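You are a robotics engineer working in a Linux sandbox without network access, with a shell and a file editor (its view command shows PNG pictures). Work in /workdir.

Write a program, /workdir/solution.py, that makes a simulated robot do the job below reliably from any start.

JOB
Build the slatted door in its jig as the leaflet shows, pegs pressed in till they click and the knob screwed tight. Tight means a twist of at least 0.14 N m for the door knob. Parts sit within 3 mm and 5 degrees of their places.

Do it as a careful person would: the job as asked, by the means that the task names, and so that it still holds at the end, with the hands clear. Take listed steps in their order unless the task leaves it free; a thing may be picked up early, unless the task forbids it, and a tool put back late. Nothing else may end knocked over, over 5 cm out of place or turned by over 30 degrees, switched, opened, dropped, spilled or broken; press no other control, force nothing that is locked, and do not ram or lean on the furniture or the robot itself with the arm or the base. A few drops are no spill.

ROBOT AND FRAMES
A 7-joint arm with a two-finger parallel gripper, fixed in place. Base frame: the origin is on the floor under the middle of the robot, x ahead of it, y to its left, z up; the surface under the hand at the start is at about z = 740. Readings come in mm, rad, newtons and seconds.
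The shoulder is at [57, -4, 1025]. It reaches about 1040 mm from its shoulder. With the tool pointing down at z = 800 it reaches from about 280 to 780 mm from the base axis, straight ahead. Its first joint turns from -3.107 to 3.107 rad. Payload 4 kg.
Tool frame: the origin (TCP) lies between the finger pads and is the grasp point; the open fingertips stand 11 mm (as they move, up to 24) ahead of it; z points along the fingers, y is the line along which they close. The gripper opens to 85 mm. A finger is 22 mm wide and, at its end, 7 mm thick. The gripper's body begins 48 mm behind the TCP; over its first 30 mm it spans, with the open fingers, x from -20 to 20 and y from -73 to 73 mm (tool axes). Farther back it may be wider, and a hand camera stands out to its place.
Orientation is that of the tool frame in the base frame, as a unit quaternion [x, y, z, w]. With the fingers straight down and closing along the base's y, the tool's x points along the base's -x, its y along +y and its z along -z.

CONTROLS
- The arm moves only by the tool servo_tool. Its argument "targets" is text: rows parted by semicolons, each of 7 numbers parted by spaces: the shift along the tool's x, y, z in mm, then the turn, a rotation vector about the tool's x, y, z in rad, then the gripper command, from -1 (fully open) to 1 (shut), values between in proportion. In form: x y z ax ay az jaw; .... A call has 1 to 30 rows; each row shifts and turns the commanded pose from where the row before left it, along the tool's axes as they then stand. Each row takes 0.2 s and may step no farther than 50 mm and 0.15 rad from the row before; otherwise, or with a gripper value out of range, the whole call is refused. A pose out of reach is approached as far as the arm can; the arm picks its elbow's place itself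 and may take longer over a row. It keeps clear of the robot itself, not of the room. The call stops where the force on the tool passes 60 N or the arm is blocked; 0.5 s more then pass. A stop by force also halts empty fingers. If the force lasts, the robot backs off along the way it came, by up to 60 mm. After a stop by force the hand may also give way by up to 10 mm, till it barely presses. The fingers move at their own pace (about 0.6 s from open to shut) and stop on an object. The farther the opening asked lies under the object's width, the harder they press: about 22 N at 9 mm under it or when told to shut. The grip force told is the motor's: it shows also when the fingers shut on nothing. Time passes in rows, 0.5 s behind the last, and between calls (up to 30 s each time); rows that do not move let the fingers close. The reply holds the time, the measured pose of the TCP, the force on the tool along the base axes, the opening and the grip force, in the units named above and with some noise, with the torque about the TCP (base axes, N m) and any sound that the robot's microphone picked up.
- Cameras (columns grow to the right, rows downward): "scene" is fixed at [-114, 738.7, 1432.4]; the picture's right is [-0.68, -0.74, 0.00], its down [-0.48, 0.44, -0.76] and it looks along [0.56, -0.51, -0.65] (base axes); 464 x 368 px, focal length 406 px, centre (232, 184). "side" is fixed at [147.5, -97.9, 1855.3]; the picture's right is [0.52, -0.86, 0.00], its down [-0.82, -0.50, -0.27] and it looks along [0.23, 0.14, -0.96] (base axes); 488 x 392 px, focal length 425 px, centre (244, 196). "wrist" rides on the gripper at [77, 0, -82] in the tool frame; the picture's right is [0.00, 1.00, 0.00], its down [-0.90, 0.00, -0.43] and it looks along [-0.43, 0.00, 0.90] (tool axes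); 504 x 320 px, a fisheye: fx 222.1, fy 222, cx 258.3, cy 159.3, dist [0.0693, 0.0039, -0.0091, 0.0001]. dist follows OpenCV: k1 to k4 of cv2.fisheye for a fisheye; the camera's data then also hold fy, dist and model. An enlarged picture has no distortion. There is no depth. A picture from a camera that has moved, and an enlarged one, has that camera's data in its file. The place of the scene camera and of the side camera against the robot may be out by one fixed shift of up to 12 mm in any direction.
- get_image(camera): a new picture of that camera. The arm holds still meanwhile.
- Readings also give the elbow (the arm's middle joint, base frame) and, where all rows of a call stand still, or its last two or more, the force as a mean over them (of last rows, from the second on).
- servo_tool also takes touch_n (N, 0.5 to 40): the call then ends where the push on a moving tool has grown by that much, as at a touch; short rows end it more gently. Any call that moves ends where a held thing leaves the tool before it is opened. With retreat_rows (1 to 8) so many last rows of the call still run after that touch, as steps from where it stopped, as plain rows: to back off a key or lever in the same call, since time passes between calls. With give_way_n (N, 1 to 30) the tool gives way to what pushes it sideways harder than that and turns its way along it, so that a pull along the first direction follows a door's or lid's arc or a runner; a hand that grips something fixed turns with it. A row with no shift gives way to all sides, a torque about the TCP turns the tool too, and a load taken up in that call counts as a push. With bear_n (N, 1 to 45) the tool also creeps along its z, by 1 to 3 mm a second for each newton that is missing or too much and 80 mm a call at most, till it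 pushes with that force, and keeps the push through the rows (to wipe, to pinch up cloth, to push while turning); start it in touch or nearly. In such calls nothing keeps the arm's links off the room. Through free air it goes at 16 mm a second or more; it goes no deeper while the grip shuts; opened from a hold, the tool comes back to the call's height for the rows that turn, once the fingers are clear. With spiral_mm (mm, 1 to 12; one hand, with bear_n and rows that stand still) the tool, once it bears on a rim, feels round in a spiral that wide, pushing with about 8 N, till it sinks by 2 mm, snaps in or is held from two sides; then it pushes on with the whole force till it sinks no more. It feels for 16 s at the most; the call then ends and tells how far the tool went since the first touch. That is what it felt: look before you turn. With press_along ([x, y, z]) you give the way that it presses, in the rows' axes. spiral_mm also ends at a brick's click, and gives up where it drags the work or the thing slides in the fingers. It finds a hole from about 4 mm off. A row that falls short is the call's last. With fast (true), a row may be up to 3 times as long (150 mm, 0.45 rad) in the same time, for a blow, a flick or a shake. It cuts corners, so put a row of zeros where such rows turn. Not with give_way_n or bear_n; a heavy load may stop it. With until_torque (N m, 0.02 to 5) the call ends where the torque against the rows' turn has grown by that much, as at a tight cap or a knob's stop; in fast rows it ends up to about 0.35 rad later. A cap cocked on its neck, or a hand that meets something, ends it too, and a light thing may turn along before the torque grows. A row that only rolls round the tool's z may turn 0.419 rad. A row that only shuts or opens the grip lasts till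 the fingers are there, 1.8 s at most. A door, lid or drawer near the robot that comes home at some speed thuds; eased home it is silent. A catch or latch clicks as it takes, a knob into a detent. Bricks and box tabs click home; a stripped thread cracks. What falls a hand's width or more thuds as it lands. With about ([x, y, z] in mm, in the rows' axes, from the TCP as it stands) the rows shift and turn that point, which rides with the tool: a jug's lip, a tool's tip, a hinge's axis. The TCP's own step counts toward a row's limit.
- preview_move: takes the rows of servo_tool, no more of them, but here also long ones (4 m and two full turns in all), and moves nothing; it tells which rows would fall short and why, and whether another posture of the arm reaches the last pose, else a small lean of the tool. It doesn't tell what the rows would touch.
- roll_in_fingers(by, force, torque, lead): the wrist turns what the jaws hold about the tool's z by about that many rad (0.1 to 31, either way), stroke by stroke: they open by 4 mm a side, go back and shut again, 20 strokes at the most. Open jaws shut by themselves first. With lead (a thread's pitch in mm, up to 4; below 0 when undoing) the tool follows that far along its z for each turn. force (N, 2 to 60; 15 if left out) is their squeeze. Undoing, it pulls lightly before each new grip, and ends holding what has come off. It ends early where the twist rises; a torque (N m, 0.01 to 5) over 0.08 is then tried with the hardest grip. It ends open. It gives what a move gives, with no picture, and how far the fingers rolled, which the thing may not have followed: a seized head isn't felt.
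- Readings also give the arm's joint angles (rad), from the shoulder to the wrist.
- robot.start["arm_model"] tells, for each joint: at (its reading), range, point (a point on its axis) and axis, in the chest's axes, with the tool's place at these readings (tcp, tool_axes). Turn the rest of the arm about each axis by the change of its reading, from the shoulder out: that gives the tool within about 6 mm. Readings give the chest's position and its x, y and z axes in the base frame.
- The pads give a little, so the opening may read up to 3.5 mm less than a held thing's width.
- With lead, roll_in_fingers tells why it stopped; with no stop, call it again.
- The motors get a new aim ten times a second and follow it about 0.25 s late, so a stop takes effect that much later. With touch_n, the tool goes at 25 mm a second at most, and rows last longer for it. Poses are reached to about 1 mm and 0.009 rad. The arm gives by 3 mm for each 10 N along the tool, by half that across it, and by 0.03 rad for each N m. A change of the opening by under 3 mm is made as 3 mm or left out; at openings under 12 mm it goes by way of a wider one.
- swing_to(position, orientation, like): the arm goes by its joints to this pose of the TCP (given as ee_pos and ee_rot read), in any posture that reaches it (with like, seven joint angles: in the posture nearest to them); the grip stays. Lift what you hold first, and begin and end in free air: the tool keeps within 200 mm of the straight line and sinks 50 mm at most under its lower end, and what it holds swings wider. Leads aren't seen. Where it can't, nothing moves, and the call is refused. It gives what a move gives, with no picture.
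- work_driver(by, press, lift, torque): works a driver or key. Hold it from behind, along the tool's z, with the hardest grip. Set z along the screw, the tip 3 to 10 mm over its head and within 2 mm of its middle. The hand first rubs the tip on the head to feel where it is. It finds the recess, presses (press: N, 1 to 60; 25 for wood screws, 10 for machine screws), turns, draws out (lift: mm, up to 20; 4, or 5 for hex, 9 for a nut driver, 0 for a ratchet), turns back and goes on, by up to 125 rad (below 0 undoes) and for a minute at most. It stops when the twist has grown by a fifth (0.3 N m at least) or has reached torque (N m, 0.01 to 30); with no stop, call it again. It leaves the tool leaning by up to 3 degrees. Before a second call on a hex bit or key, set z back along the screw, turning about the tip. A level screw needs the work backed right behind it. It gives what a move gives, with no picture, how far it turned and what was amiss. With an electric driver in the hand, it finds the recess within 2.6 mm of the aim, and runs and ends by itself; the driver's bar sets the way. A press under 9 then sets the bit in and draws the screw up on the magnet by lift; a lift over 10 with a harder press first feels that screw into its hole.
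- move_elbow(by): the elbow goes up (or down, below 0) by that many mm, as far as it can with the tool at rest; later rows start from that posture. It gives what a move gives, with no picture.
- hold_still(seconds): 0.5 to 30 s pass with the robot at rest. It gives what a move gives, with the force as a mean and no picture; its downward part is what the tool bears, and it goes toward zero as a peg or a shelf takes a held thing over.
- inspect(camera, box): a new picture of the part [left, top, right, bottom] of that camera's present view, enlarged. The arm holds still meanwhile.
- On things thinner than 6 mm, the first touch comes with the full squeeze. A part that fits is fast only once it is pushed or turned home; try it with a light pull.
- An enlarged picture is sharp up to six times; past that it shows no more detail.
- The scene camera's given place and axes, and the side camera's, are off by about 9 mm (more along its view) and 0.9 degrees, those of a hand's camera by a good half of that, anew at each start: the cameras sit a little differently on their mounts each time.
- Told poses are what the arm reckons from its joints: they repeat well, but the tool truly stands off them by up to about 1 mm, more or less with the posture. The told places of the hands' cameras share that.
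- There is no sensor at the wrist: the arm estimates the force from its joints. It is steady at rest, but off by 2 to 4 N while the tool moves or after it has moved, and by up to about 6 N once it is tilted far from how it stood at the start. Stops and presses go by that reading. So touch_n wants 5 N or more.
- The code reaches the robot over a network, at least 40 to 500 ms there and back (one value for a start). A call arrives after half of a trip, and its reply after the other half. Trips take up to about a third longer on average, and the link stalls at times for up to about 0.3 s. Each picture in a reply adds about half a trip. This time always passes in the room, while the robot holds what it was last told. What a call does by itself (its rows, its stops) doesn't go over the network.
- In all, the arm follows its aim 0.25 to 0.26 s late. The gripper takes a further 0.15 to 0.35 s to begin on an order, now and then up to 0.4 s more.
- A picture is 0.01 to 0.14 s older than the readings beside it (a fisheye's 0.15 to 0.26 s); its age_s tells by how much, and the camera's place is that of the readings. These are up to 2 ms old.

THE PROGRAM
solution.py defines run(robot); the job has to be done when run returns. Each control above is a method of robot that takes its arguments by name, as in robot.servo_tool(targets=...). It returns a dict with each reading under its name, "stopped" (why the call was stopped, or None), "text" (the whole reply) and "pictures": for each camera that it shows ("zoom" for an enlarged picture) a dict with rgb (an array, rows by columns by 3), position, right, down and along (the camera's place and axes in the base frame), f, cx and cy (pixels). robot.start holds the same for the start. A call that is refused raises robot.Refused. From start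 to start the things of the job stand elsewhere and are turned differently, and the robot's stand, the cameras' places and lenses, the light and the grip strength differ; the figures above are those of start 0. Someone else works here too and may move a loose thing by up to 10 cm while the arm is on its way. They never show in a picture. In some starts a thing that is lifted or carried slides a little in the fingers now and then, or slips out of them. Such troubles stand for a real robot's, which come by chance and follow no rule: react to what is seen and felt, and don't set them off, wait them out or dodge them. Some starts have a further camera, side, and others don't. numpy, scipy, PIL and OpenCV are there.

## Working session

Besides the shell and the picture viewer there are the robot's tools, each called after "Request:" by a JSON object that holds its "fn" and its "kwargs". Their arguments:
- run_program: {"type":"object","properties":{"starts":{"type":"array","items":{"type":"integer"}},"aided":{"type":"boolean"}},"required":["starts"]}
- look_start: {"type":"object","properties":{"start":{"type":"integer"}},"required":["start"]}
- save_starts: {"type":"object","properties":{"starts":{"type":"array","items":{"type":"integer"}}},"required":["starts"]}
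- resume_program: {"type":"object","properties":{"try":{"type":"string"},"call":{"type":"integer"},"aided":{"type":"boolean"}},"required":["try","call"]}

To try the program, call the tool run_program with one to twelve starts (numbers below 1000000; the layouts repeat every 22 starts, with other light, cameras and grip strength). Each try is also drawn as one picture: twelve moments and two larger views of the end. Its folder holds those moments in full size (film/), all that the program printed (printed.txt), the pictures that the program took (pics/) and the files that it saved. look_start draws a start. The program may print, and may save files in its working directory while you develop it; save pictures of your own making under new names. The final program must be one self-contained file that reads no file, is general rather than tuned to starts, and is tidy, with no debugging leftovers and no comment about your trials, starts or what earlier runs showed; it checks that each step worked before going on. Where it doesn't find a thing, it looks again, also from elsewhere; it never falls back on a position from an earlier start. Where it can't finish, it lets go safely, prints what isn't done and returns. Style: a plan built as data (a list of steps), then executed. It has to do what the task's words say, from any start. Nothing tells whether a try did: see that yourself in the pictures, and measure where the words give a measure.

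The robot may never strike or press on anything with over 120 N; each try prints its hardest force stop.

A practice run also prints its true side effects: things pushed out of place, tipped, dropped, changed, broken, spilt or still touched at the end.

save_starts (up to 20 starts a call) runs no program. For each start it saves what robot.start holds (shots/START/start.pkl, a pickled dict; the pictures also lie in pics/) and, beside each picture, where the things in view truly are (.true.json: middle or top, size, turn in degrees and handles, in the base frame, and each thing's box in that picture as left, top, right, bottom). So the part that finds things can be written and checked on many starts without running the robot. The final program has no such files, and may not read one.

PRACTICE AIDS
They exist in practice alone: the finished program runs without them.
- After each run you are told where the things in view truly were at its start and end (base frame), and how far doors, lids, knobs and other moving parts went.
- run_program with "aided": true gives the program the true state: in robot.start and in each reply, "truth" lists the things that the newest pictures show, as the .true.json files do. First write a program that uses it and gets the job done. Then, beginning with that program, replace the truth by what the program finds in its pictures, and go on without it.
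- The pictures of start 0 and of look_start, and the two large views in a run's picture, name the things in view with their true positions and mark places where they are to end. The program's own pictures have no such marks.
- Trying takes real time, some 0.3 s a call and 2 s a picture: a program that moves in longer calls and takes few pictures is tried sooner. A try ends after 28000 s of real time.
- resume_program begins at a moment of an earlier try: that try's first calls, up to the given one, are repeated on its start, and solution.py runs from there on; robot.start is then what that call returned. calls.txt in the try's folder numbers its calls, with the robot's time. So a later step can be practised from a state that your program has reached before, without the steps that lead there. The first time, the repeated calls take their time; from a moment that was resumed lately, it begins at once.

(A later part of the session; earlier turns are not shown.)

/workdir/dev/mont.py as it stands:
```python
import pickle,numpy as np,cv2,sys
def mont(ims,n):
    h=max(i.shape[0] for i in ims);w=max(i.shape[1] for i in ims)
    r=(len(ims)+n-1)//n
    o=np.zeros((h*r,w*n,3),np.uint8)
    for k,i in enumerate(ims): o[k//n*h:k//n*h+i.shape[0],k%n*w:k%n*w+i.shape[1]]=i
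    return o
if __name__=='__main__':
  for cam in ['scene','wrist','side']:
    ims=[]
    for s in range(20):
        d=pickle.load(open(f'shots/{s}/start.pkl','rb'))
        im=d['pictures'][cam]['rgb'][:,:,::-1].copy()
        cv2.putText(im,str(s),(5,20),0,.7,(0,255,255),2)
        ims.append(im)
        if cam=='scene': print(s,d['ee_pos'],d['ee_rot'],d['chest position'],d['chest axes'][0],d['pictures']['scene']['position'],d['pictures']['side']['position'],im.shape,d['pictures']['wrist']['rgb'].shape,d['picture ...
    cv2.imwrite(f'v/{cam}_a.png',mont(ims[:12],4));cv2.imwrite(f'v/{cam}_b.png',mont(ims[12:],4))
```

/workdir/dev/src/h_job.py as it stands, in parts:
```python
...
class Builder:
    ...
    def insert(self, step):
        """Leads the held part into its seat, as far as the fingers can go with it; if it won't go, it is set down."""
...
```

```bash
cd /workdir && cat dev/src/h_job.py
```

```text
# ---------------------------------------------------------------- the job

NUDGES = [(0, 0), (0, 0), (1, 0.7), (-1, -0.7), (1, -0.7), (-1, 0.7)]
ATTEMPTS = 8
TOLERANCE = 3.0
KNOB_TORQUE, THREAD_PITCH = 0.2, 1.0


class Builder:
    """Carries out the steps of the plan."""

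    def __init__(self, robot):
        self.robot, self.arm = robot, Arm(robot)
        self.bench = Bench(robot, self.arm)
        self.vacated, self.nudges = [], None
        self.choice = self.origin = None  # how the load was taken, and where it lay

    def seat(self, step):
        return self.bench.all(step.base, built=True)[0].pose @ step.place

    # -- taking a part

    def fetch(self, step):
        """Takes a part for the step; one that lies awkwardly is first pushed clear, or turned round on a free spot."""
        bench, seat = self.bench, self.seat(step)
        for _ in range(ATTEMPTS):
            if not bench.all(step.shape, built=False):
                bench.search(step.shape, self.arm.pose[:3, 3])
            loose = sorted(bench.all(step.shape, built=False), key=lambda body: np.hypot(*body.centre[:2]))
            if not any(self.take_one([body for body in loose if body.fallen == fallen], seat) for fallen in (True, False)):
                raise Trouble("no such part can be reached" if loose else "no such part is to be seen")
            if bench.load:
                return

    def take_one(self, bodies, seat):
        """Takes one of the bodies for the seat or else brings one into a better position; tells whether it could."""
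        bench = self.bench
        for target, body in product((seat, None), bodies):
            choice = choose(body, target, bench.standing)
            if choice:
                self.grasp(body, target, choice)
                self.arm.line(frame(LOOK_HEIGHT * self.choice.away) @ self.arm.aim, 12)
                if target is None:
                    self.restage(seat)
                return True
        for body in bodies:
            ends = shove_for(body, bench.standing, bench.room)
            if ends:
                self.shove(body, *ends)
                return True
        return False

    def grasp(self, body, seat, choice):
        """Looks at the part from above its grip, goes down and closes the fingers on it."""
        bench, arm = self.bench, self.arm
        arm.set_jaw(max(60, choice.width + 20))
        for _ in range(3):
            hover = frame(LOOK_HEIGHT * choice.away) @ choice.tool
            bench.travel(hover)
            if not bench.spot(body):
                raise Trouble("the part was not where it had been", body)
            choice = choose(body, seat, bench.standing, choice.tool)
            if choice is None:
                raise Trouble("the part has shifted out of reach")
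            if alike(frame(LOOK_HEIGHT * choice.away) @ choice.tool, hover, 20, 0.2):
                break
        log("choice %.1f" % choice.merit, np.array([choice.width, choice.spare, choice.short]), "stance", stance(choice.tool), "q", posture(choice.tool))
        tool = bench.drift @ choice.tool
        above = frame((HANDLING[body.shape].bites[0] + 12) * choice.away) @ tool
        arm.set_jaw(choice.width + 2 * choice.spare)
        arm.move(straight(arm.aim, above, 14) + [above] * 2)
        if not arm.feel(tool, 5, 10) and apart(arm.pose, tool)[0] > 2.5:
            raise Trouble("the fingers met something", body)
        arm.grip(0)
        log("gripped", arm.opening, "err", mo(inverse(tool) @ arm.pose), arm.force)
        if not (holds(arm.opening, choice.width) if seat is not None else arm.opening > 3):
            raise Trouble("the fingers did not close on the part", body)
        if body.shape in FRAME_PLACES and not body.fallen:
            self.vacated += list(carry(body.pose, [(x, 0, 0) for x in (-70, 0, 70)]))
        bench.load, self.choice, self.origin = body, choice._replace(tool=tool), body.pose
        body.pose = inverse(choice.tool) @ body.pose @ choice.twin
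        body.held, body.width = True, choice.width if holds(arm.opening, choice.width) else arm.opening

    def put_back(self):
        """Sets the held part down where it was taken from."""
        body, choice = self.bench.load, self.choice
        self.bench.travel(frame(LOOK_HEIGHT * choice.away) @ choice.tool)
        self.arm.feel(choice.tool, 3, 20)
        self.let_go(choice.away, choice.spare)
        body.pose = self.origin

    def shove(self, body, first, last):
        """Pushes a part along with the shut fingers, and looks where it has gone."""
        bench, arm = self.bench, self.arm
        log("shove", first[:3, 3], last[:3, 3])
        arm.set_jaw(0)
        bench.travel(raised(first, LOOK_HEIGHT))
        arm.line(raised(first, 25), 12)
        if arm.feel(first, 5, 8) or apart(arm.pose, first)[0] < 2.5:
            arm.feel(frame((last - first)[:3, 3]) @ arm.aim, 5, 10)
            body.pose = frame(np.r_[(arm.pose - first)[:2, 3], 0]) @ body.pose
        arm.line(frame(3 * unit((first - last)[:3, 3]) + 10 * UP) @ arm.aim, 8)
        arm.line(raised(arm.aim, LOOK_HEIGHT), 12)
        bench.lose(body)

    def restage(self, seat):
        """Lays the held part on a spot that the frame's parts have left, as near as may be to lying ready for the seat."""
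        bench, body = self.bench, self.bench.load
        options = []
        for lean, roll in product(LEANS, (0,) if body.shape in HEADS else (0, -0.87, 0.87)):
            tilted = turn(y=lean) @ turn(x=roll) @ DOWN
            lying = tilted @ body.pose
            tilted = frame(np.r_[-carry(lying, body.shape.middle)[:2], -carry(lying, body.shape.corners)[:, 2].min()]) @ tilted
            options.append((awry(body.shape, lying) + 0.1 * abs(lean) + 0.1 * abs(roll), tilted))
        for _, tilted in sorted(options, key=lambda option: option[0])[:6]:
            tool = self.free_spot(tilted, seat)
            if tool is not None:
                break
        else:
            raise Trouble("there is no spot to lay the part on")
        bench.travel(raised(tool, 30))
        self.arm.feel(raised(tool, -1.5), 3, 6)
        self.let_go(-tool[:3, 2] if body.shape not in HEADS else UP, 4)
        bench.lose(body)

    def free_spot(self, tilted, seat):
        """The tool's pose, tilted so, that puts the load where it has most room and can be taken again; or None."""
        bench, body = self.bench, self.bench.load
        options = []
        for point, yaw in product(self.vacated, np.arange(8) * np.pi / 4):
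            tool = flat(*point[:2], TABLE, yaw) @ tilted
            trial = Body(body.shape, tool @ body.pose)
            if min(leeway(tool), leeway(raised(tool, LOOK_HEIGHT))) > 0.1 and not any(overlap(trial, b) for b in bench.standing):
                if clearance([raised(tool, 5)], body.width + 8, bench.standing) > 1:
                    room = clearance([raised(tool, 60)], body.width + 14, bench.standing, body, enough=70)
                    options.append((abs(stance(tool)[0] - 450) - 10 * room, trial, tool))
        options.sort(key=lambda option: option[0])
        rated = [(0.0, tool) for _, _, tool in options[:1]]
        for _, trial, tool in options[:24] if options and awry(body.shape, options[0][1].pose) < 0.2 else ():
            choice = choose(trial, seat, bench.standing)
            log("stage", trial.centre, choice and choice.merit)
            rated.append((choice.merit if choice else 0.0, tool))
            if rated[-1][0] > 8.5:
                break
        return max(rated, key=lambda pair: pair[0], default=(0.0, None))[1]

    # -- putting it in

    def let_go(self, way_out, release):
        """Opens the fingers and draws them back; the part is taken to stay where it is."""
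        bench, arm, body = self.bench, self.arm, self.bench.load
        arm.grip(max(arm.opening, body.width + 2 * release))
        body.pose, body.held, bench.load = inverse(bench.drift) @ arm.pose @ body.pose, False, None
        arm.line(frame(45 * way_out) @ arm.aim, 12)

    def load_view(self):
        body = self.bench.load
        return self.bench.close_up(carry(self.arm.pose, body.centre), 90) if body.shape in HEADS else self.bench.picture()

    def insert(self, step):
        """Leads the held part into its seat, as far as the fingers can go with it; if it won't go, it is set down."""
        body = self.bench.load
        for _ in range(0 if self.choice.how is None else 1 if edge_on(body) else 4):
            if self.lead_in(step, next(self.nudges)):
                return
        self.choice = self.choice._replace(how=None)
        if body.shape is SLAT and not body.fallen:
            self.put_back()
        else:
            self.restage(self.seat(step))
        raise Trouble("the part did not go in as it was held")

    def lead_in(self, step, nudge):
        """One try at the way in; tells whether the seat has the part, and else draws it out again."""
        bench, arm, body, how = self.bench, self.arm, self.bench.load, self.choice.how
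        bench.travel(self.seat(step) @ lead(body.shape, *how.way[0]) @ inverse(body.pose))
        view = self.load_view()
        bench.gauge_load(view)
        bench.gauge_door(bench.picture() if body.shape in HEADS else view)
        seat, hold = bench.drift @ self.seat(step), inverse(body.pose)
        way = [seat @ shift(*nudge) @ lead(body.shape, *point) @ hold for point in how.way[1:]]
        way.append(seat @ way_end(body.shape, how, self.choice.short - how.overrun) @ hold)
        arm.line(way[0], 8)
        arm.follow([pose for a, b in zip(way, way[1:]) for pose in straight(a, b, 1.8)], touch_n=how.guard)
        log("down", arm.force, mo(inverse(seat) @ arm.pose @ body.pose), arm.stopped and arm.stopped[:60])
        if body.shape is KNOB and (inverse(seat) @ arm.pose @ body.pose)[2, 3] > how.caught - 1:
            arm.follow([arm.aim] * 3, bear_n=8, spiral_mm=3)
            log("spiral", arm.force, mo(inverse(seat) @ arm.pose @ body.pose))
        if not holds(arm.opening, body.width):
            raise Trouble("the part slipped out of the fingers")
        bench.gauge_load(self.load_view())
        corners, lying = body.shape.corners, inverse(seat) @ arm.pose @ body.pose
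        proud = (carry(lying, corners) - corners)[:, 2].max()
        log("proud %.1f" % proud, "short", self.choice.short)
        if proud < (self.choice.short + 2.4 if edge_on(body) else how.caught):
            return True
        arm.line(frame((how.way[0][0] - lying[2, 3]) * seat[:3, 2]) @ arm.aim, 8)
        return False

    def lying_in(self, step, within):
        """A loose part that lies on the step's seat already, or None."""
        for body in self.bench.all(step.shape, built=False):
            error, pose = misplacement(body, self.seat(step))
            if error < within and not body.held:
                body.pose = pose
                return body
        return None

    def bring_in(self, step, within):
        """Gets a part into the step's seat and lets it go, unless one lies there."""
        body = self.lying_in(step, within)
        if body:
            self.arm.set_jaw(WIDE_OPEN)
            self.bench.travel(overlooking(body.centre, 0))
            return body
        if not self.bench.load:
            self.fetch(step)
        body = self.bench.load
        self.insert(step)
        way_out = self.seat(step)[:3, 2]
        if self.choice.how is BY_THE_EDGES:
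            way_out = 0.15 * way_out - self.arm.aim[:3, 2]
        self.let_go(way_out, self.choice.how.release)
        return body

    def misfit(self, step, body):
        """Looks at a part that was let go; returns how far it lies off its seat."""
        bench, seat = self.bench, self.seat(step)
        if body.shape is SLAT:
            bench.travel(flat(*seat[:3, 3] + 85 * UP, heading(self.arm.aim @ DOWN)) @ DOWN)
        self.arm.grip(WIDE_OPEN)
        view = bench.picture()
        bench.gauge_door(view)
        score, pose = in_seat([view], body.shape, seat, [thing for thing in bench.things if thing is not body])
        log("check", view.n, "%.2f" % score, mo(inverse(seat) @ pose))
        if score < 0.62:
            return np.inf
        body.pose = pose
        return misplacement(body, seat)[0]

    def press(self, step, offset, depth, force):
        """Aims the shut fingertips so deep past a point of the seat; returns how far short of the point they stop."""
        bench, arm = self.bench, self.arm
        point, others = carry(self.seat(step), offset), [thing for thing in bench.standing if thing.shape is not step.shape]
        out = self.seat(step)[:3, 2]
        tools = [frame(point + tip_length(0) * UP, (turn(z=yaw) @ DOWN)[:3, :3]) for yaw in ANY_TURN]
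        tool = max(tools, key=lambda tool: min(leeway(tool), 0.5) - 0.2 * apart(tool, arm.aim)[1]
                   + clearance([frame(by * out) @ tool for by in (3, 15, 40)], 0, others, enough=10) / 10)
        arm.set_jaw(0)
        bench.travel(frame(35 * out) @ tool)
        bench.gauge_door(bench.picture())
        tool = bench.drift @ frame(carry(self.seat(step), offset) - point) @ tool
        arm.feel(frame(-depth * out) @ tool, 2.0, force)
        short = (arm.pose - tool)[:3, 3] @ out
        log("press", arm.force, (arm.pose - tool)[:3, 3], arm.stopped and arm.stopped[:40])
        arm.line(raised(arm.aim, 35), 12)
        return short

    def tighten(self, seat):
        """Turns the held knob, squaring the hand up between spells, until a further try no longer turns it."""
        arm, knob = self.arm, self.arm.pose @ self.bench.load.pose
        lowest = arm.pose[2, 3] - (knob - self.bench.drift @ seat)[2, 3]
        height = arm.pose[2, 3]
        for _ in range(7):
            reply = self.robot.roll_in_fingers(by=31, lead=THREAD_PITCH, torque=KNOB_TORQUE)
            arm.read(reply)
            arm.aim, rolled, met = arm.pose, reply["fingers rolled"], "torque asked for" in (arm.stopped or "")
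            log("roll", mo(inverse(self.bench.drift @ seat) @ arm.pose @ self.bench.load.pose), arm.stopped, arm.joints)
            if met and rolled < 1.5:
                return True
            height = max(lowest, height - THREAD_PITCH * rolled / (2 * np.pi))
            arm.set_jaw(max(arm.opening, HEADS[KNOB][1] + 12))
            arm.line(flat(*knob[:2, 3], height, heading(arm.pose @ DOWN)) @ DOWN, 4)
        return False

    def verified(self, step, body, misfit, within):
        """The part that lies in the step's seat; if the first look did not show it there, it is searched for."""
        log("misfit %.1f" % misfit)
        if misfit > within:
            self.bench.lose(body)
            body = self.lying_in(step, within)
            if not body:
                raise Trouble("the part is not in its place")
        return body

    # -- the kinds of step

    def look(self, step):
        self.bench.survey()

    def lay(self, step):
        """Lays a stile or rail in the jig."""
        body = self.bring_in(step, TOLERANCE)
        body = self.verified(step, body, self.misfit(step, body), TOLERANCE)
        body.settle(body.pose)

    def drive(self, step):
        """Sets a peg in its hole and presses it till it clicks."""
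        within = HANDLING[PEG].caught + 2
        body = self.bring_in(step, within)
        body = self.verified(step, body, self.misfit(step, body), within)
        self.arm.heard = ""
        for depth in (16, 23):
            short = self.press(step, (0, 0, PEG.high[2]), depth, 40)
            if "snap" in self.arm.heard:
                break
        if not -4 < short < (2.5 if "snap" in self.arm.heard else 1.0):
            raise Trouble("the peg did not click home", body)
        body.settle(self.seat(step))

    def join(self, step):
        self.bench.join_frame()

    def slot(self, step):
        """Puts a slat in its grooves, and pushes it down them if it sticks."""
        body = self.bring_in(step, TOLERANCE)
        misfit = self.misfit(step, body)
        if TOLERANCE < misfit < HANDLING[SLAT].caught - 4:
            self.press(step, (0, 0, SLAT.high[2] + 2), 5, 8)
            misfit = self.misfit(step, body)
        body = self.verified(step, body, misfit, TOLERANCE)
        body.settle(body.pose)

    def pin(self, step):
        """Lays a strip over its pins and presses it down on both."""
        within = HANDLING[STRIP].caught + 1
        body = self.bring_in(step, within)
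        body = self.verified(step, body, self.misfit(step, body), within)
        shorts = [self.press(step, (x, 0, STRIP.high[2]), 9, 25) for x in (-PIN_X, PIN_X)]
        if not -3.5 < min(shorts) <= max(shorts) < 1.0:
            raise Trouble("the strip is not down on the stile", body)
        body.settle(self.seat(step))

    def screw(self, step):
        """Sets the knob on its stud, turns it until it is tight and feels that it is down on the stile."""
        bench, seat = self.bench, self.seat(step)
        body = self.lying_in(step, HANDLING[KNOB].caught)
        if body:
            choice = choose(body, seat, bench.standing)
            if not choice:
                raise Trouble("the knob cannot be gripped on its stud", body)
            self.grasp(body, seat, choice)
        else:
            if not bench.load:
                self.fetch(step)
            body = bench.load
            self.insert(step)
        tight = self.tighten(seat)
        self.let_go(UP, 7)
        if not tight or not -3 < self.press(step, (0, 0, KNOB.high[2]), 3, 6) < 2:
            raise Trouble("the knob did not come tight", body)
        body.settle(seat)

    # -- carrying on after trouble

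    def recover(self, doubted):
        """Brings the hand back into free air, and searches for a part that is in doubt or no longer held."""
        bench, arm = self.bench, self.arm
        arm.follow([arm.aim] * 2)
        lost = bench.load if bench.load and not holds(arm.opening, bench.load.width) else None
        if lost or not bench.load:
            arm.grip(min(max(arm.opening, lost.width if lost else 0) + 8, WIDE_OPEN))
        if lost:
            lost.pose, lost.held, bench.load = arm.pose @ lost.pose, False, None
        height = TABLE + 120 - arm.pose[2, 3]
        if height > 1:
            back = frame(-min(height, 20) * arm.aim[:3, 2]) @ arm.aim
            arm.follow(straight(arm.aim, back, 10) + straight(back, raised(back, height), 10))
        arm.lift_elbow()
        if doubted and doubted.fallen:
            bench.phantoms.append(doubted.pose)
        if lost or doubted:
            bench.lose(lost or doubted)

    def carry_out(self, step):
        """Tries a step until it has worked; tells whether it has."""
        doubted, self.nudges = None, cycle(NUDGES)
        self.bench.awaited = {step.shape: self.seat(step)} if step.shape else {}
        for attempt in range(ATTEMPTS):
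            try:
                if attempt:
                    self.recover(doubted)
                step.action(self, step)
                return True
            except (Trouble, self.robot.Refused) as trouble:
                print(f"{step.name}: {trouble}")
                doubted = getattr(trouble, "doubted", None)
        return False

    def withdraw(self):
        """Puts down what the hand holds, and takes the hand away from the work."""
        bench, arm = self.bench, self.arm
        try:
            if bench.load and holds(arm.opening, bench.load.width):
                self.put_back()
            arm.set_jaw(WIDE_OPEN)
            bench.travel(lookout(0, *NEAR))
        except (Trouble, self.robot.Refused) as trouble:
            print(f"taking the hand away: {trouble}")


def holds(opening, width):
    return -3.8 < opening - width < 1.5


def slat_place(k):
    return shift(MIDDLE_X + k * SLAT_PITCH, 0, SLAT_Z) @ turn(y=np.pi / 2 - SLANT) @ turn(z=-np.pi / 2)


# Each part goes to a place in the frame of its base; the place's z is the way by which it comes in.
Step = namedtuple("Step", "name action shape base place", defaults=(None, None, None))
PLAN = [
    Step("find the jig and the parts", Builder.look),
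    Step("lay the knob stile", Builder.lay, KNOB_STILE, JIG, FRAME_PLACES[KNOB_STILE]),
    Step("lay the hinge stile", Builder.lay, HINGE_STILE, JIG, FRAME_PLACES[HINGE_STILE]),
    Step("lay the narrow rail", Builder.lay, NARROW_RAIL, JIG, FRAME_PLACES[NARROW_RAIL]),
    Step("lay the wide rail", Builder.lay, WIDE_RAIL, JIG, FRAME_PLACES[WIDE_RAIL]),
    *[Step(f"press in peg {n}", Builder.drive, PEG, rail, shift(x, 0, THICKNESS + 4))
      for n, (rail, x) in enumerate(product((NARROW_RAIL, WIDE_RAIL), (-STILE_Y, STILE_Y)), 1)],
    Step("take the frame as one piece", Builder.join),
    *[Step(f"put in slat {k + 4}", Builder.slot, SLAT, FRAME, slat_place(k)) for k in range(-3, 4)],
    Step("pin on the hinge side's cover strip", Builder.pin, STRIP, FRAME, shift(MIDDLE_X, STILE_Y - PIN_Y, THICKNESS)),
    Step("pin on the knob side's cover strip", Builder.pin, STRIP, FRAME, shift(MIDDLE_X, PIN_Y - STILE_Y, THICKNESS)),
    Step("screw on the knob", Builder.screw, KNOB, FRAME, shift(MIDDLE_X, STUD_Y - STILE_Y, THICKNESS)),
]


def run(robot):
    cv2.setNumThreads(1)
    builder = Builder(robot)
    left = list(PLAN)
    while left and builder.carry_out(left[0]):
        left.pop(0)
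    builder.withdraw()
    print("Not done: " + "; ".join(step.name for step in left) if left else "The door is built.")
```

```bash
cd /workdir && ls runs/029_start53 runs/029_start53/pics | head -60; awk '$0 ~ /./' runs/029_start53/calls.txt | sed -n 100,150p | cut -c1-200
```

```text
runs/029_start53:
calls.txt
film
film.png
log.txt
pics
printed.txt
solution.py
state01.pkl
state02.pkl
state03.pkl
state04.pkl
state05.pkl
state06.pkl
state07.pkl
state08.pkl
state09.pkl
state10.pkl
state11.pkl
state12.pkl
state13.pkl
state14.pkl
state15.pkl
state16.pkl
state17.pkl
state18.pkl
state19.pkl
view000.pkl
view001.pkl
view002.pkl
view003.pkl
view004.pkl
view005.pkl
view006.pkl
view007.pkl
view008.pkl
view009.pkl
view010.pkl
view011.pkl
view012.pkl
view013.pkl
view014.pkl
view015.pkl
view016.pkl
view017.pkl
view018.pkl
view019.pkl
view020.pkl
view021.pkl
view022.pkl
view023.pkl
view024.pkl
view025.pkl
view026.pkl
view027.pkl
view028.pkl
view029.pkl
view030.pkl
view031.pkl
view032.pkl
100 256.7 s inspect
101 259.1 s servo_tool
102 259.4 s inspect
103 282.0 s servo_tool
104 282.4 s inspect
105 284.9 s servo_tool
106 287.3 s servo_tool
107 289.6 s servo_tool
108 291.8 s servo_tool
109 298.1 s servo_tool
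110 301.4 s servo_tool
111 303.7 s servo_tool
112 305.7 s servo_tool
113 309.6 s servo_tool
114 313.4 s servo_tool
115 313.7 s inspect
116 315.9 s servo_tool
117 318.1 s servo_tool
118 318.5 s inspect
119 320.6 s servo_tool
120 322.9 s servo_tool
121 323.2 s inspect
122 341.9 s servo_tool
123 343.9 s servo_tool
124 344.2 s inspect
125 346.6 s servo_tool
126 348.8 s servo_tool
127 351.1 s servo_tool
128 353.3 s servo_tool
129 357.5 s servo_tool
130 359.1 s move_elbow
131 362.4 s servo_tool
132 364.4 s servo_tool
133 366.4 s servo_tool
134 371.3 s servo_tool
135 373.3 s move_elbow
136 373.6 s inspect
137 375.9 s servo_tool
138 378.1 s servo_tool
139 378.5 s inspect
140 380.7 s servo_tool
141 382.9 s servo_tool
142 383.2 s inspect
143 404.0 s servo_tool
144 404.3 s inspect
145 406.5 s servo_tool
146 408.9 s servo_tool
147 411.2 s servo_tool
148 413.5 s servo_tool
149 418.2 s servo_tool
150 421.8 s servo_tool
```

```bash
cd /workdir && for s in $(seq 52 63); do echo "start $s: snaps $(grep -c 'heard: snap' runs/029_start$s/log.txt) ; rolled $(grep -o 'fingers rolled: [0-9.]*' runs/029_start$s/log.txt | awk '{s+=$3} END {print s}') ; last: $(grep 'press' runs/029_start$s/log.txt | tail -1)"; done; cat dev/ends.py; python3 dev/ends.py 029
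```

```text
start 52: snaps 4 ; rolled 36.897 ; last:    press [0.6 0.5 0.6] [-0.24 -0.26  0.02] stopped in row 20: the force on the tool
start 53: snaps 4 ; rolled 37.455 ; last:    press [1.3 0.  0. ] [0.03 1.03 0.29] stopped in row 21: the force on the tool
start 54: snaps 4 ; rolled 37.298 ; last:    press [0.7 0.9 1.5] [0.15 0.58 0.61] stopped in row 21: the force on the tool
start 55: snaps 4 ; rolled 37.473 ; last:    press [-0.3 -0.3 -0.8] [-0.16 -0.59  0.19] stopped in row 20: the force on the tool
start 56: snaps 4 ; rolled 37.228 ; last:    press [ 0.4  0.9 -2.1] [ 0.05  0.7  -0.54] stopped in row 20: the force on the tool
start 57: snaps 4 ; rolled 37.071 ; last:    press [1.8 1.  1.7] [ 1.5  -0.39 -0.01] stopped in row 20: the force on the tool
start 58: snaps 4 ; rolled 37.071 ; last:    press [-1.6 -1.   1.2] [-0.58  0.18 -0.38] stopped in row 20: the force on the tool
start 59: snaps 4 ; rolled 37.646 ; last:    press [0.  0.7 0.5] [0.82 0.53 0.13] stopped in row 20: the force on the tool
start 60: snaps 4 ; rolled 37.298 ; last:    press [-0.1 -0.9  1.7] [ 0.04 -1.1  -0.1 ] stopped in row 20: the force on the tool
start 61: snaps 4 ; rolled 37.578 ; last:    press [-0.9  0.2  0.8] [-0.06 -0.12  0.1 ] stopped in row 20: the force on the tool
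start 62: snaps 4 ; rolled 37.437 ; last:    press [-0.8 -0.4  2.4] [ 0.62 -0.34 -0.21] stopped in row 20: the force on the tool
start 63: snaps 4 ; rolled 37.245 ; last:    press [ 0.  -0.2  2.2] [ 0.62  1.06 -0.13] stopped in row 20: the force on the tool
import sys,glob,cv2,numpy as np
sys.path.insert(0,'/workdir/dev')
from mont import mont
ims=[]
for r in sorted(glob.glob('/workdir/runs/%s_start*'%sys.argv[1]),key=lambda r:int(r.split('start')[1])):
    f=sorted(glob.glob(r+'/pics/*zoom*.png')+glob.glob(r+'/pics/*wrist*.png'))[-1]
    im=cv2.resize(cv2.imread(f),(400,400),interpolation=cv2.INTER_AREA);cv2.putText(im,r.split('/')[-1],(4,18),0,.6,(0,255,255),2);ims.append(im)
cv2.imwrite('/workdir/v/m.png',mont(ims,4))
```

View /workdir/v/m.png

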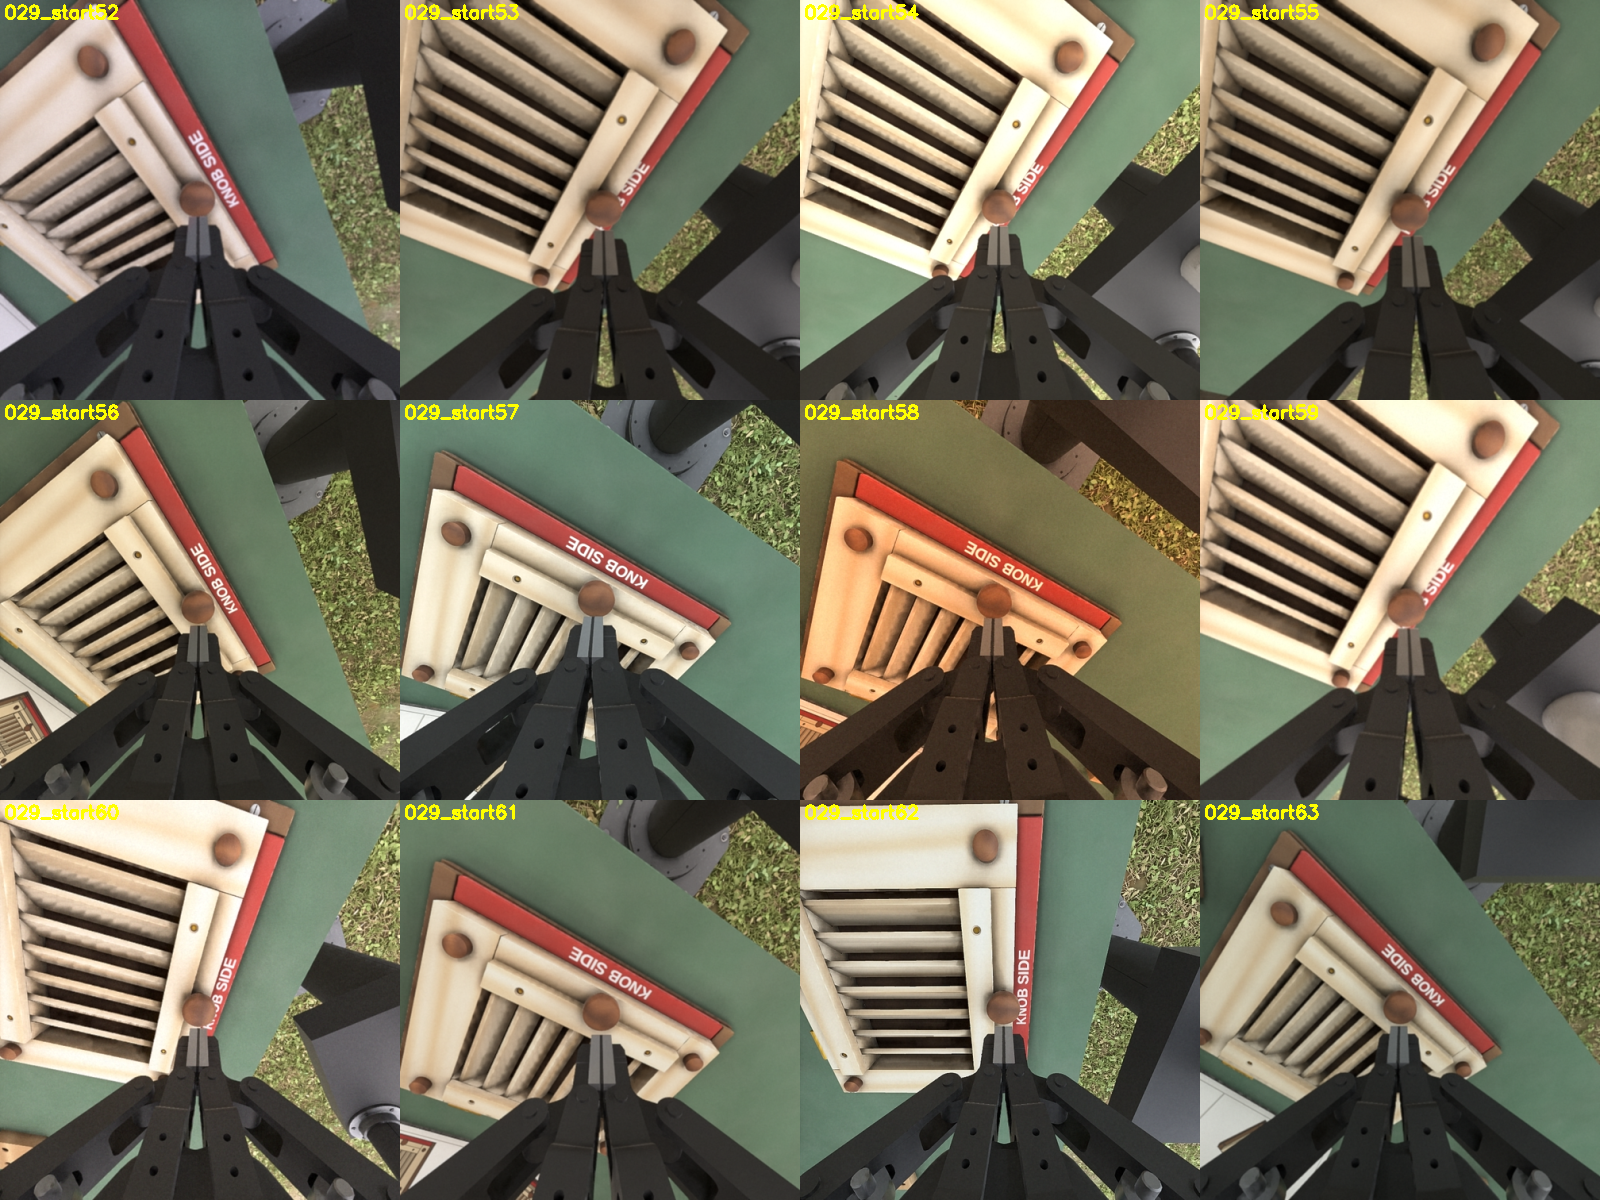

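```bash
cd /workdir && ls runs/029_start53/pics | sed -n 1,200p | tr '\n' ' '; cat dev/mont.py
```

```text
000_scene.json 000_scene.png 000_side.json 000_side.png 000_wrist.json 000_wrist.png 005_zoom.json 005_zoom.png 007_zoom.json 007_zoom.png 010_zoom.json 010_zoom.png 013_zoom.json 013_zoom.png 015_zoom.json 015_zoom.png 018_zoom.json 018_zoom.png 024_zoom.json 024_zoom.png 029_zoom.json 029_zoom.png 033_zoom.json 033_zoom.png 043_zoom.json 043_zoom.png 047_zoom.json 047_zoom.png 052_zoom.json 052_zoom.png 054_zoom.json 054_zoom.png 062_zoom.json 062_zoom.png 066_zoom.json 066_zoom.png 070_zoom.json 070_zoom.png 075_zoom.json 075_zoom.png 085_zoom.json 085_zoom.png 089_zoom.json 089_zoom.png 093_zoom.json 093_zoom.png 096_zoom.json 096_zoom.png 105_zoom.json 105_zoom.png 107_zoom.json 107_zoom.png 110_zoom.json 110_zoom.png 113_zoom.json 113_zoom.png 123_zoom.json 123_zoom.png 125_zoom.json 125_zoom.png 127_zoom.json 127_zoom.png 130_zoom.json 130_zoom.png 142_zoom.json 142_zoom.png 146_zoom.json 146_zoom.png 149_zoom.json 149_zoom.png 153_zoom.json 153_zoom.png 166_zoom.json 166_zoom.png 169_zoom.json 169_zoom.png 173_zoom.json 173_zoom.png 176_zoom.json 176_zoom.png 188_zoom.json 188_zoom.png 191_zoom.json 191_zoom.png 194_zoom.json 194_zoom.png 198_zoom.json 198_zoom.png 211_zoom.json 211_zoom.png 214_zoom.json 214_zoom.png 217_zoom.json 217_zoom.png 221_zoom.json 221_zoom.png 233_zoom.json 233_zoom.png 236_zoom.json 236_zoom.png 239_zoom.json 239_zoom.png 242_zoom.json 242_zoom.png 249_zoom.json 249_zoom.png 252_zoom.json 252_zoom.png 256_zoom.json 256_zoom.png 259_zoom.json 259_zoom.png 266_zoom.json 266_zoom.png 267_zoom.json 267_zoom.png 270_zoom.json 270_zoom.png 274_zoom.json 274_zoom.png 276_zoom.json 276_zoom.png 281_zoom.json 281_zoom.png 293_zoom.json 293_zoom.png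 297_zoom.json 297_zoom.png 300_zoom.json 300_zoom.png 303_zoom.json 303_zoom.png 310_zoom.json 310_zoom.png 311_zoom.json 311_zoom.png 315_zoom.json 315_zoom.png 319_zoom.json 319_zoom.png 321_zoom.json 321_zoom.png 325_zoom.json 325_zoom.png 339_zoom.json 339_zoom.png 342_zoom.json 342_zoom.png 346_zoom.json 346_zoom.png 349_zoom.json 349_zoom.png 357_zoom.json 357_zoom.png 358_zoom.json 358_zoom.png 361_zoom.json 361_zoom.png 365_zoom.json 365_zoom.png 367_zoom.json 367_zoom.png 371_zoom.json 371_zoom.png 385_zoom.json 385_zoom.png 388_zoom.json 388_zoom.png 392_zoom.json 392_zoom.png 394_zoom.json 394_zoom.png 402_zoom.json 402_zoom.png 403_zoom.json 403_zoom.png 406_zoom.json 406_zoom.png 410_zoom.json 410_zoom.png 412_zoom.json 412_zoom.png 416_zoom.json 416_zoom.png 423_zoom.json 423_zoom.png 427_zoom.json 427_zoom.png 432_zoom.json 432_zoom.png 434_zoom.json 434_zoom.png 440_zoom.json 440_zoom.png 445_zoom.json 445_zoom.png 450_zoom.json 450_zoom.png 452_zoom.json 452_zoom.png import pickle,numpy as np,cv2,sys
def mont(ims,n):
    h=max(i.shape[0] for i in ims);w=max(i.shape[1] for i in ims)
    r=(len(ims)+n-1)//n
    o=np.zeros((h*r,w*n,3),np.uint8)
    for k,i in enumerate(ims): o[k//n*h:k//n*h+i.shape[0],k%n*w:k%n*w+i.shape[1]]=i
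    return o
if __name__=='__main__':
  for cam in ['scene','wrist','side']:
    ims=[]
    for s in range(20):
        d=pickle.load(open(f'shots/{s}/start.pkl','rb'))
        im=d['pictures'][cam]['rgb'][:,:,::-1].copy()
        cv2.putText(im,str(s),(5,20),0,.7,(0,255,255),2)
        ims.append(im)
        if cam=='scene': print(s,d['ee_pos'],d['ee_rot'],d['chest position'],d['chest axes'][0],d['pictures']['scene']['position'],d['pictures']['side']['position'],im.shape,d['pictures']['wrist']['rgb'].shape,d['pictures']['wrist']['f'])
    cv2.imwrite(f'v/{cam}_a.png',mont(ims[:12],4));cv2.imwrite(f'v/{cam}_b.png',mont(ims[12:],4))
```

```bash
cd /workdir && python3 - <<'E'
import sys,cv2
sys.path.insert(0,'dev')
from mont import mont
ims=[]
for n in (105,110,123,130,142,146,149,153,166,176,188,191):
    im=cv2.resize(cv2.imread(f'runs/029_start53/pics/{n:03d}_zoom.png'),(400,400),interpolation=cv2.INTER_AREA);cv2.putText(im,str(n),(4,18),0,.6,(0,255,255),2);ims.append(im)
cv2.imwrite('v/m.png',mont(ims,4))
E
```

```text
(no output)
```

View /workdir/v/m.png

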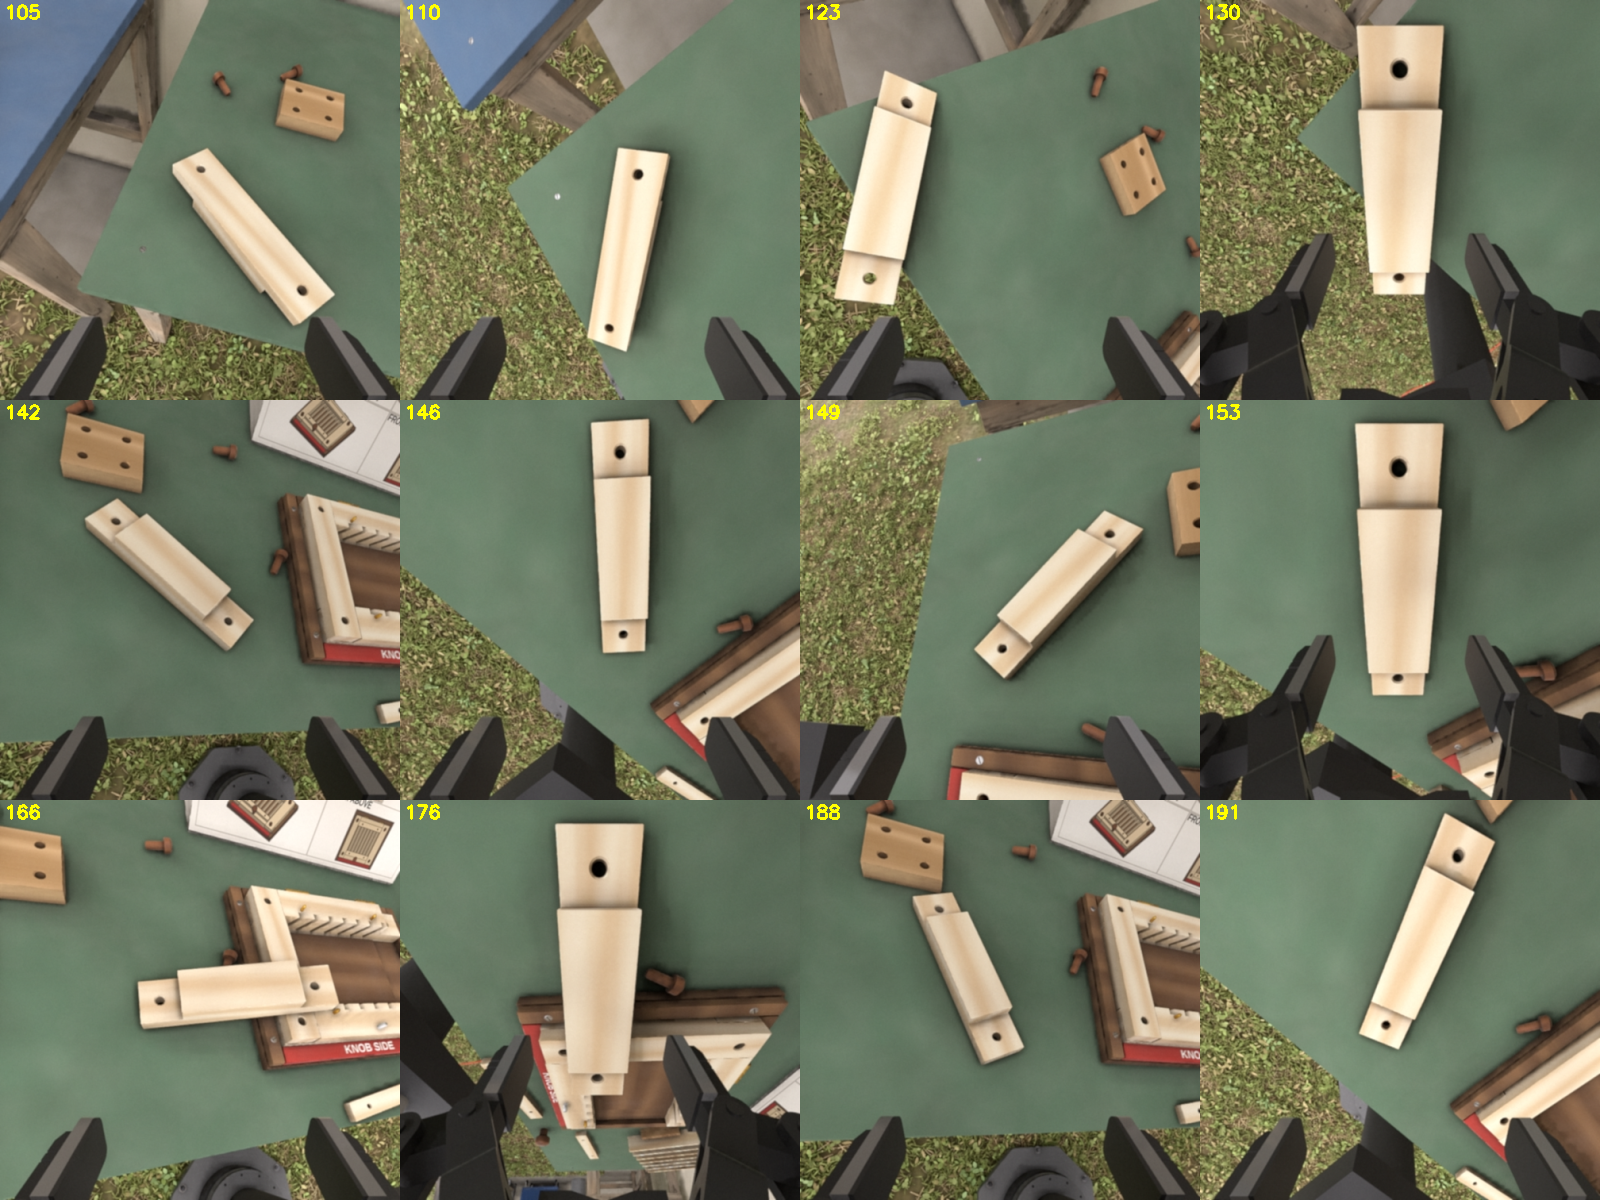

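```bash
cd /workdir && ls dev; cat dev/debug_tail.py dev/t_run.py; cat dev/t_resume.py 2>/dev/null
```

```text
build.sh
c_try.py
c_vision_020.py
cal0.npy
cal0.py
core.py
dd.py
debug_tail.py
dims.py
e1.py
e2.py
e3.py
e4.py
e5.py
ends.py
fall0.pkl
fall1.pkl
final.sh
k1.py
k2.py
k3.py
k4.py
k5.py
k6.py
k7.py
k8.py
lib0.py
lint.py
m.py
mont.py
old_g_job.py
ortho.py
p1.py
p10.py
p2.py
p3.py
p4.py
p5.py
p6.py
p7.py
p8.py
p9.py
q1.py
q10.py
q11.py
q12.py
q2.py
q3.py
q4.py
q5.py
q6.py
q7.py
q8.py
q9.py
r1.py
r2.py
r3.py
r4.py
r5.py
s0.pkl
src
src_018
src_024
t1.py
t2.py
t3.py
t4.py
t_drop.py
t_knob.py
t_land.py
t_peg.py
t_res.py
t_run.py
t_spiral.py
t_survey.py
t_trouble.py
t_wind.py
u1.py
u2.py
u3.py
u4.py
u5.py
u6.py
u7.py
u8.py
u9.py
w1.py
w2.py
w3.py
w4.py
w5.py
w6.py
w7.py
w8.py
x_base.py
# ======== development only ========
import pickle as _pk, time as _tm, sys as _sys, re as _re
np.set_printoptions(precision=2, suppress=True, linewidth=220)
_T0=_tm.time()
NAMES={v:k for k,v in list(globals().items()) if isinstance(v,Shape)}
def pp(T): return '%.2f %.2f %.2f t %.1f %.1f y %.2f'%(*T[:3,3],T[2,0]*1e3,T[2,1]*1e3,np.degrees(heading(T)))
def mo(T): m=to_motion(T);return '[%.1f %.1f %.1f | %.0f %.0f %.0f]'%(*m[:3],*m[3:]*1e3)
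_NP=[0]
def _things(bench): return [(NAMES[t.shape],t.pose,t.held,t.built,t.tone,t.play) for t in bench.things]
_pic=Bench.picture
def _picture(self,region=NEAR_BOX):
    v=_pic(self,region);v.n=_NP[0];_NP[0]+=1
    _pk.dump(dict(rgb=v.rgb.astype(np.uint8),f=v.focal,c=v.centre,tool=v.told,mount=self.lens.mount,opening=self.load.width if self.load else self.arm.opening,
        things=_things(self)),open('view%03d.pkl'%v.n,'wb'))
    return v
Bench.picture=_picture
_rd=Arm.read
_LOG=open('log.txt','w')
def log(*a): print('  ',*a,file=_LOG,flush=True)
_print=print
def print(*a,**k):
    if 'file' not in k: _print(*a,file=_LOG,flush=True)
    _print(*a,**k)
def _read(self,reply):
    _rd(self,reply);self.t=reply.get('t')
    rest=[l for l in self.text.split('\n') if not _re.match('(t|ee_pos|ee_rot|ft_force|moment|grip_width|gripper_force|joint angles|elbow|chest position|chest axes):|joints allow|mean force',l)]
    if rest: log('[%s]'%self.t,reply['ee_pos'],self.opening,' | '.join(rest).replace('the force on the tool changed by as much as was asked; the commanded pose now lies on the row\'s line, as far along as the tool got','TOUCH')[:600])
Arm.read=_read
class _Count:
    def __init__(s,r): s._r=r;s.start=r.start;s.Refused=r.Refused;s.n=0
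    def __getattr__(s,k):
        f=getattr(s._r,k)
        def g(**kw):
            s.n+=1;return f(**kw)
        return g
def _save(b,name):
    _pk.dump(dict(mount=b.bench.lens.mount,told=b.bench.told_mount,fish={k:v for k,v in b.bench.fisheye.items()},jaw=b.arm.jaw,aim=b.arm.aim,things=_things(b.bench),vacated=b.vacated,room=b.bench.room),open(name,'wb'))
def _restore(robot,path):
    d=_pk.load(open(path,'rb'));b=Builder.__new__(Builder);b.robot=robot;b.arm=Arm(robot);b.arm.jaw=d['jaw'];b.arm.aim=d['aim'];b.vacated=d['vacated']
    n=Bench.__new__(Bench);n.robot=robot;n.arm=b.arm;n.load=None;n.fisheye=d['fish'];n.told_mount=d['told'];n.lens=Lens(d['mount']);n.drift=np.eye(4);n.room=d['room'];b.choice=b.origin=None;b.nudges=cycle(NUDGES);n.things=[];n.awaited={};n.phantoms=[];n.lenience=0.0
    for nm,pose,held,built,tone,play in d['things']:
        t=Body(globals()[nm],pose,play,held);t.built=built;t.tone=ANY_TONE if tone==ANY_TONE else tone;n.things.append(t)
    b.bench=n;return b
_TN={'KNOB_STILE':'knob stile','HINGE_STILE':'hinge stile','NARROW_RAIL':'narrow','WIDE_RAIL':'wide','SLAT':'slat','STRIP':'strip','PEG':'peg','KNOB':'door knob'}
def _truth(robot,bench,body,tag):
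    tr=getattr(robot,'truth',None)
    if not tr or NAMES[body.shape] not in _TN: return
    pose=bench.arm.pose@body.pose if body.held else body.pose
    c=carry(pose,body.shape.middle)
    cand=[t for t in tr if _TN[NAMES[body.shape]] in t['name'] and 'centre' in t]
    if not cand: return log('TRUTH',tag,'unseen',[t['name'] for t in tr][:0]);
    t=min(cand,key=lambda t:np.linalg.norm(c-t['centre']))
    d=np.array(t['centre'])-c
    log('TRUTH',tag,NAMES[body.shape],'d',(d@bench.arm.pose[:3,:3] if body.held else d).round(1),'yaw',t.get('yaw'),'%.0f'%np.degrees(heading(pose)),'tilt',t.get('tilt'),'%.0f'%np.degrees(np.arccos(pose[2,2].clip(-1,1))))
def _getattr(s,k):
    if k=='truth': return s.__dict__.get('_t')
    f=getattr(s._r,k)
    def g(**kw):
        s.n+=1;r=f(**kw)
        if k=='inspect': s._t=r.get('truth')
        return r
    return g
_Count.__getattr__=_getattr
_gl=Bench.gauge_load
def _gauge_load(self,view):
    _truth(self.robot,self,self.load,'before');p=self.load.pose;_gl(self,view)
    if not alike(p,self.load.pose,1.5,.02): _truth(self.robot,self,self.load,'after')
Bench.gauge_load=_gauge_load
_mf=Builder.misfit
def _misfit(self,step,body):
    r=_mf(self,step,body);_truth(self.robot,self.bench,body,'placed');return r
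Builder.misfit=_misfit
_co=Builder.carry_out
def _carry_out(self,step):
    i=PLAN.index(step) if False else [s.name for s in PLAN].index(step.name)
    if i: _save(self,'state%02d.pkl'%i)
    log('STEP',i,step.name,'call',self.robot.n,'t',self.arm.t,'real %.0f'%(_tm.time()-_T0))
    return _co(self,step)
Builder.carry_out=_carry_out
_run=run
def run(robot):
    _run(_Count(robot));log('END real %.0f'%(_tm.time()-_T0))
```

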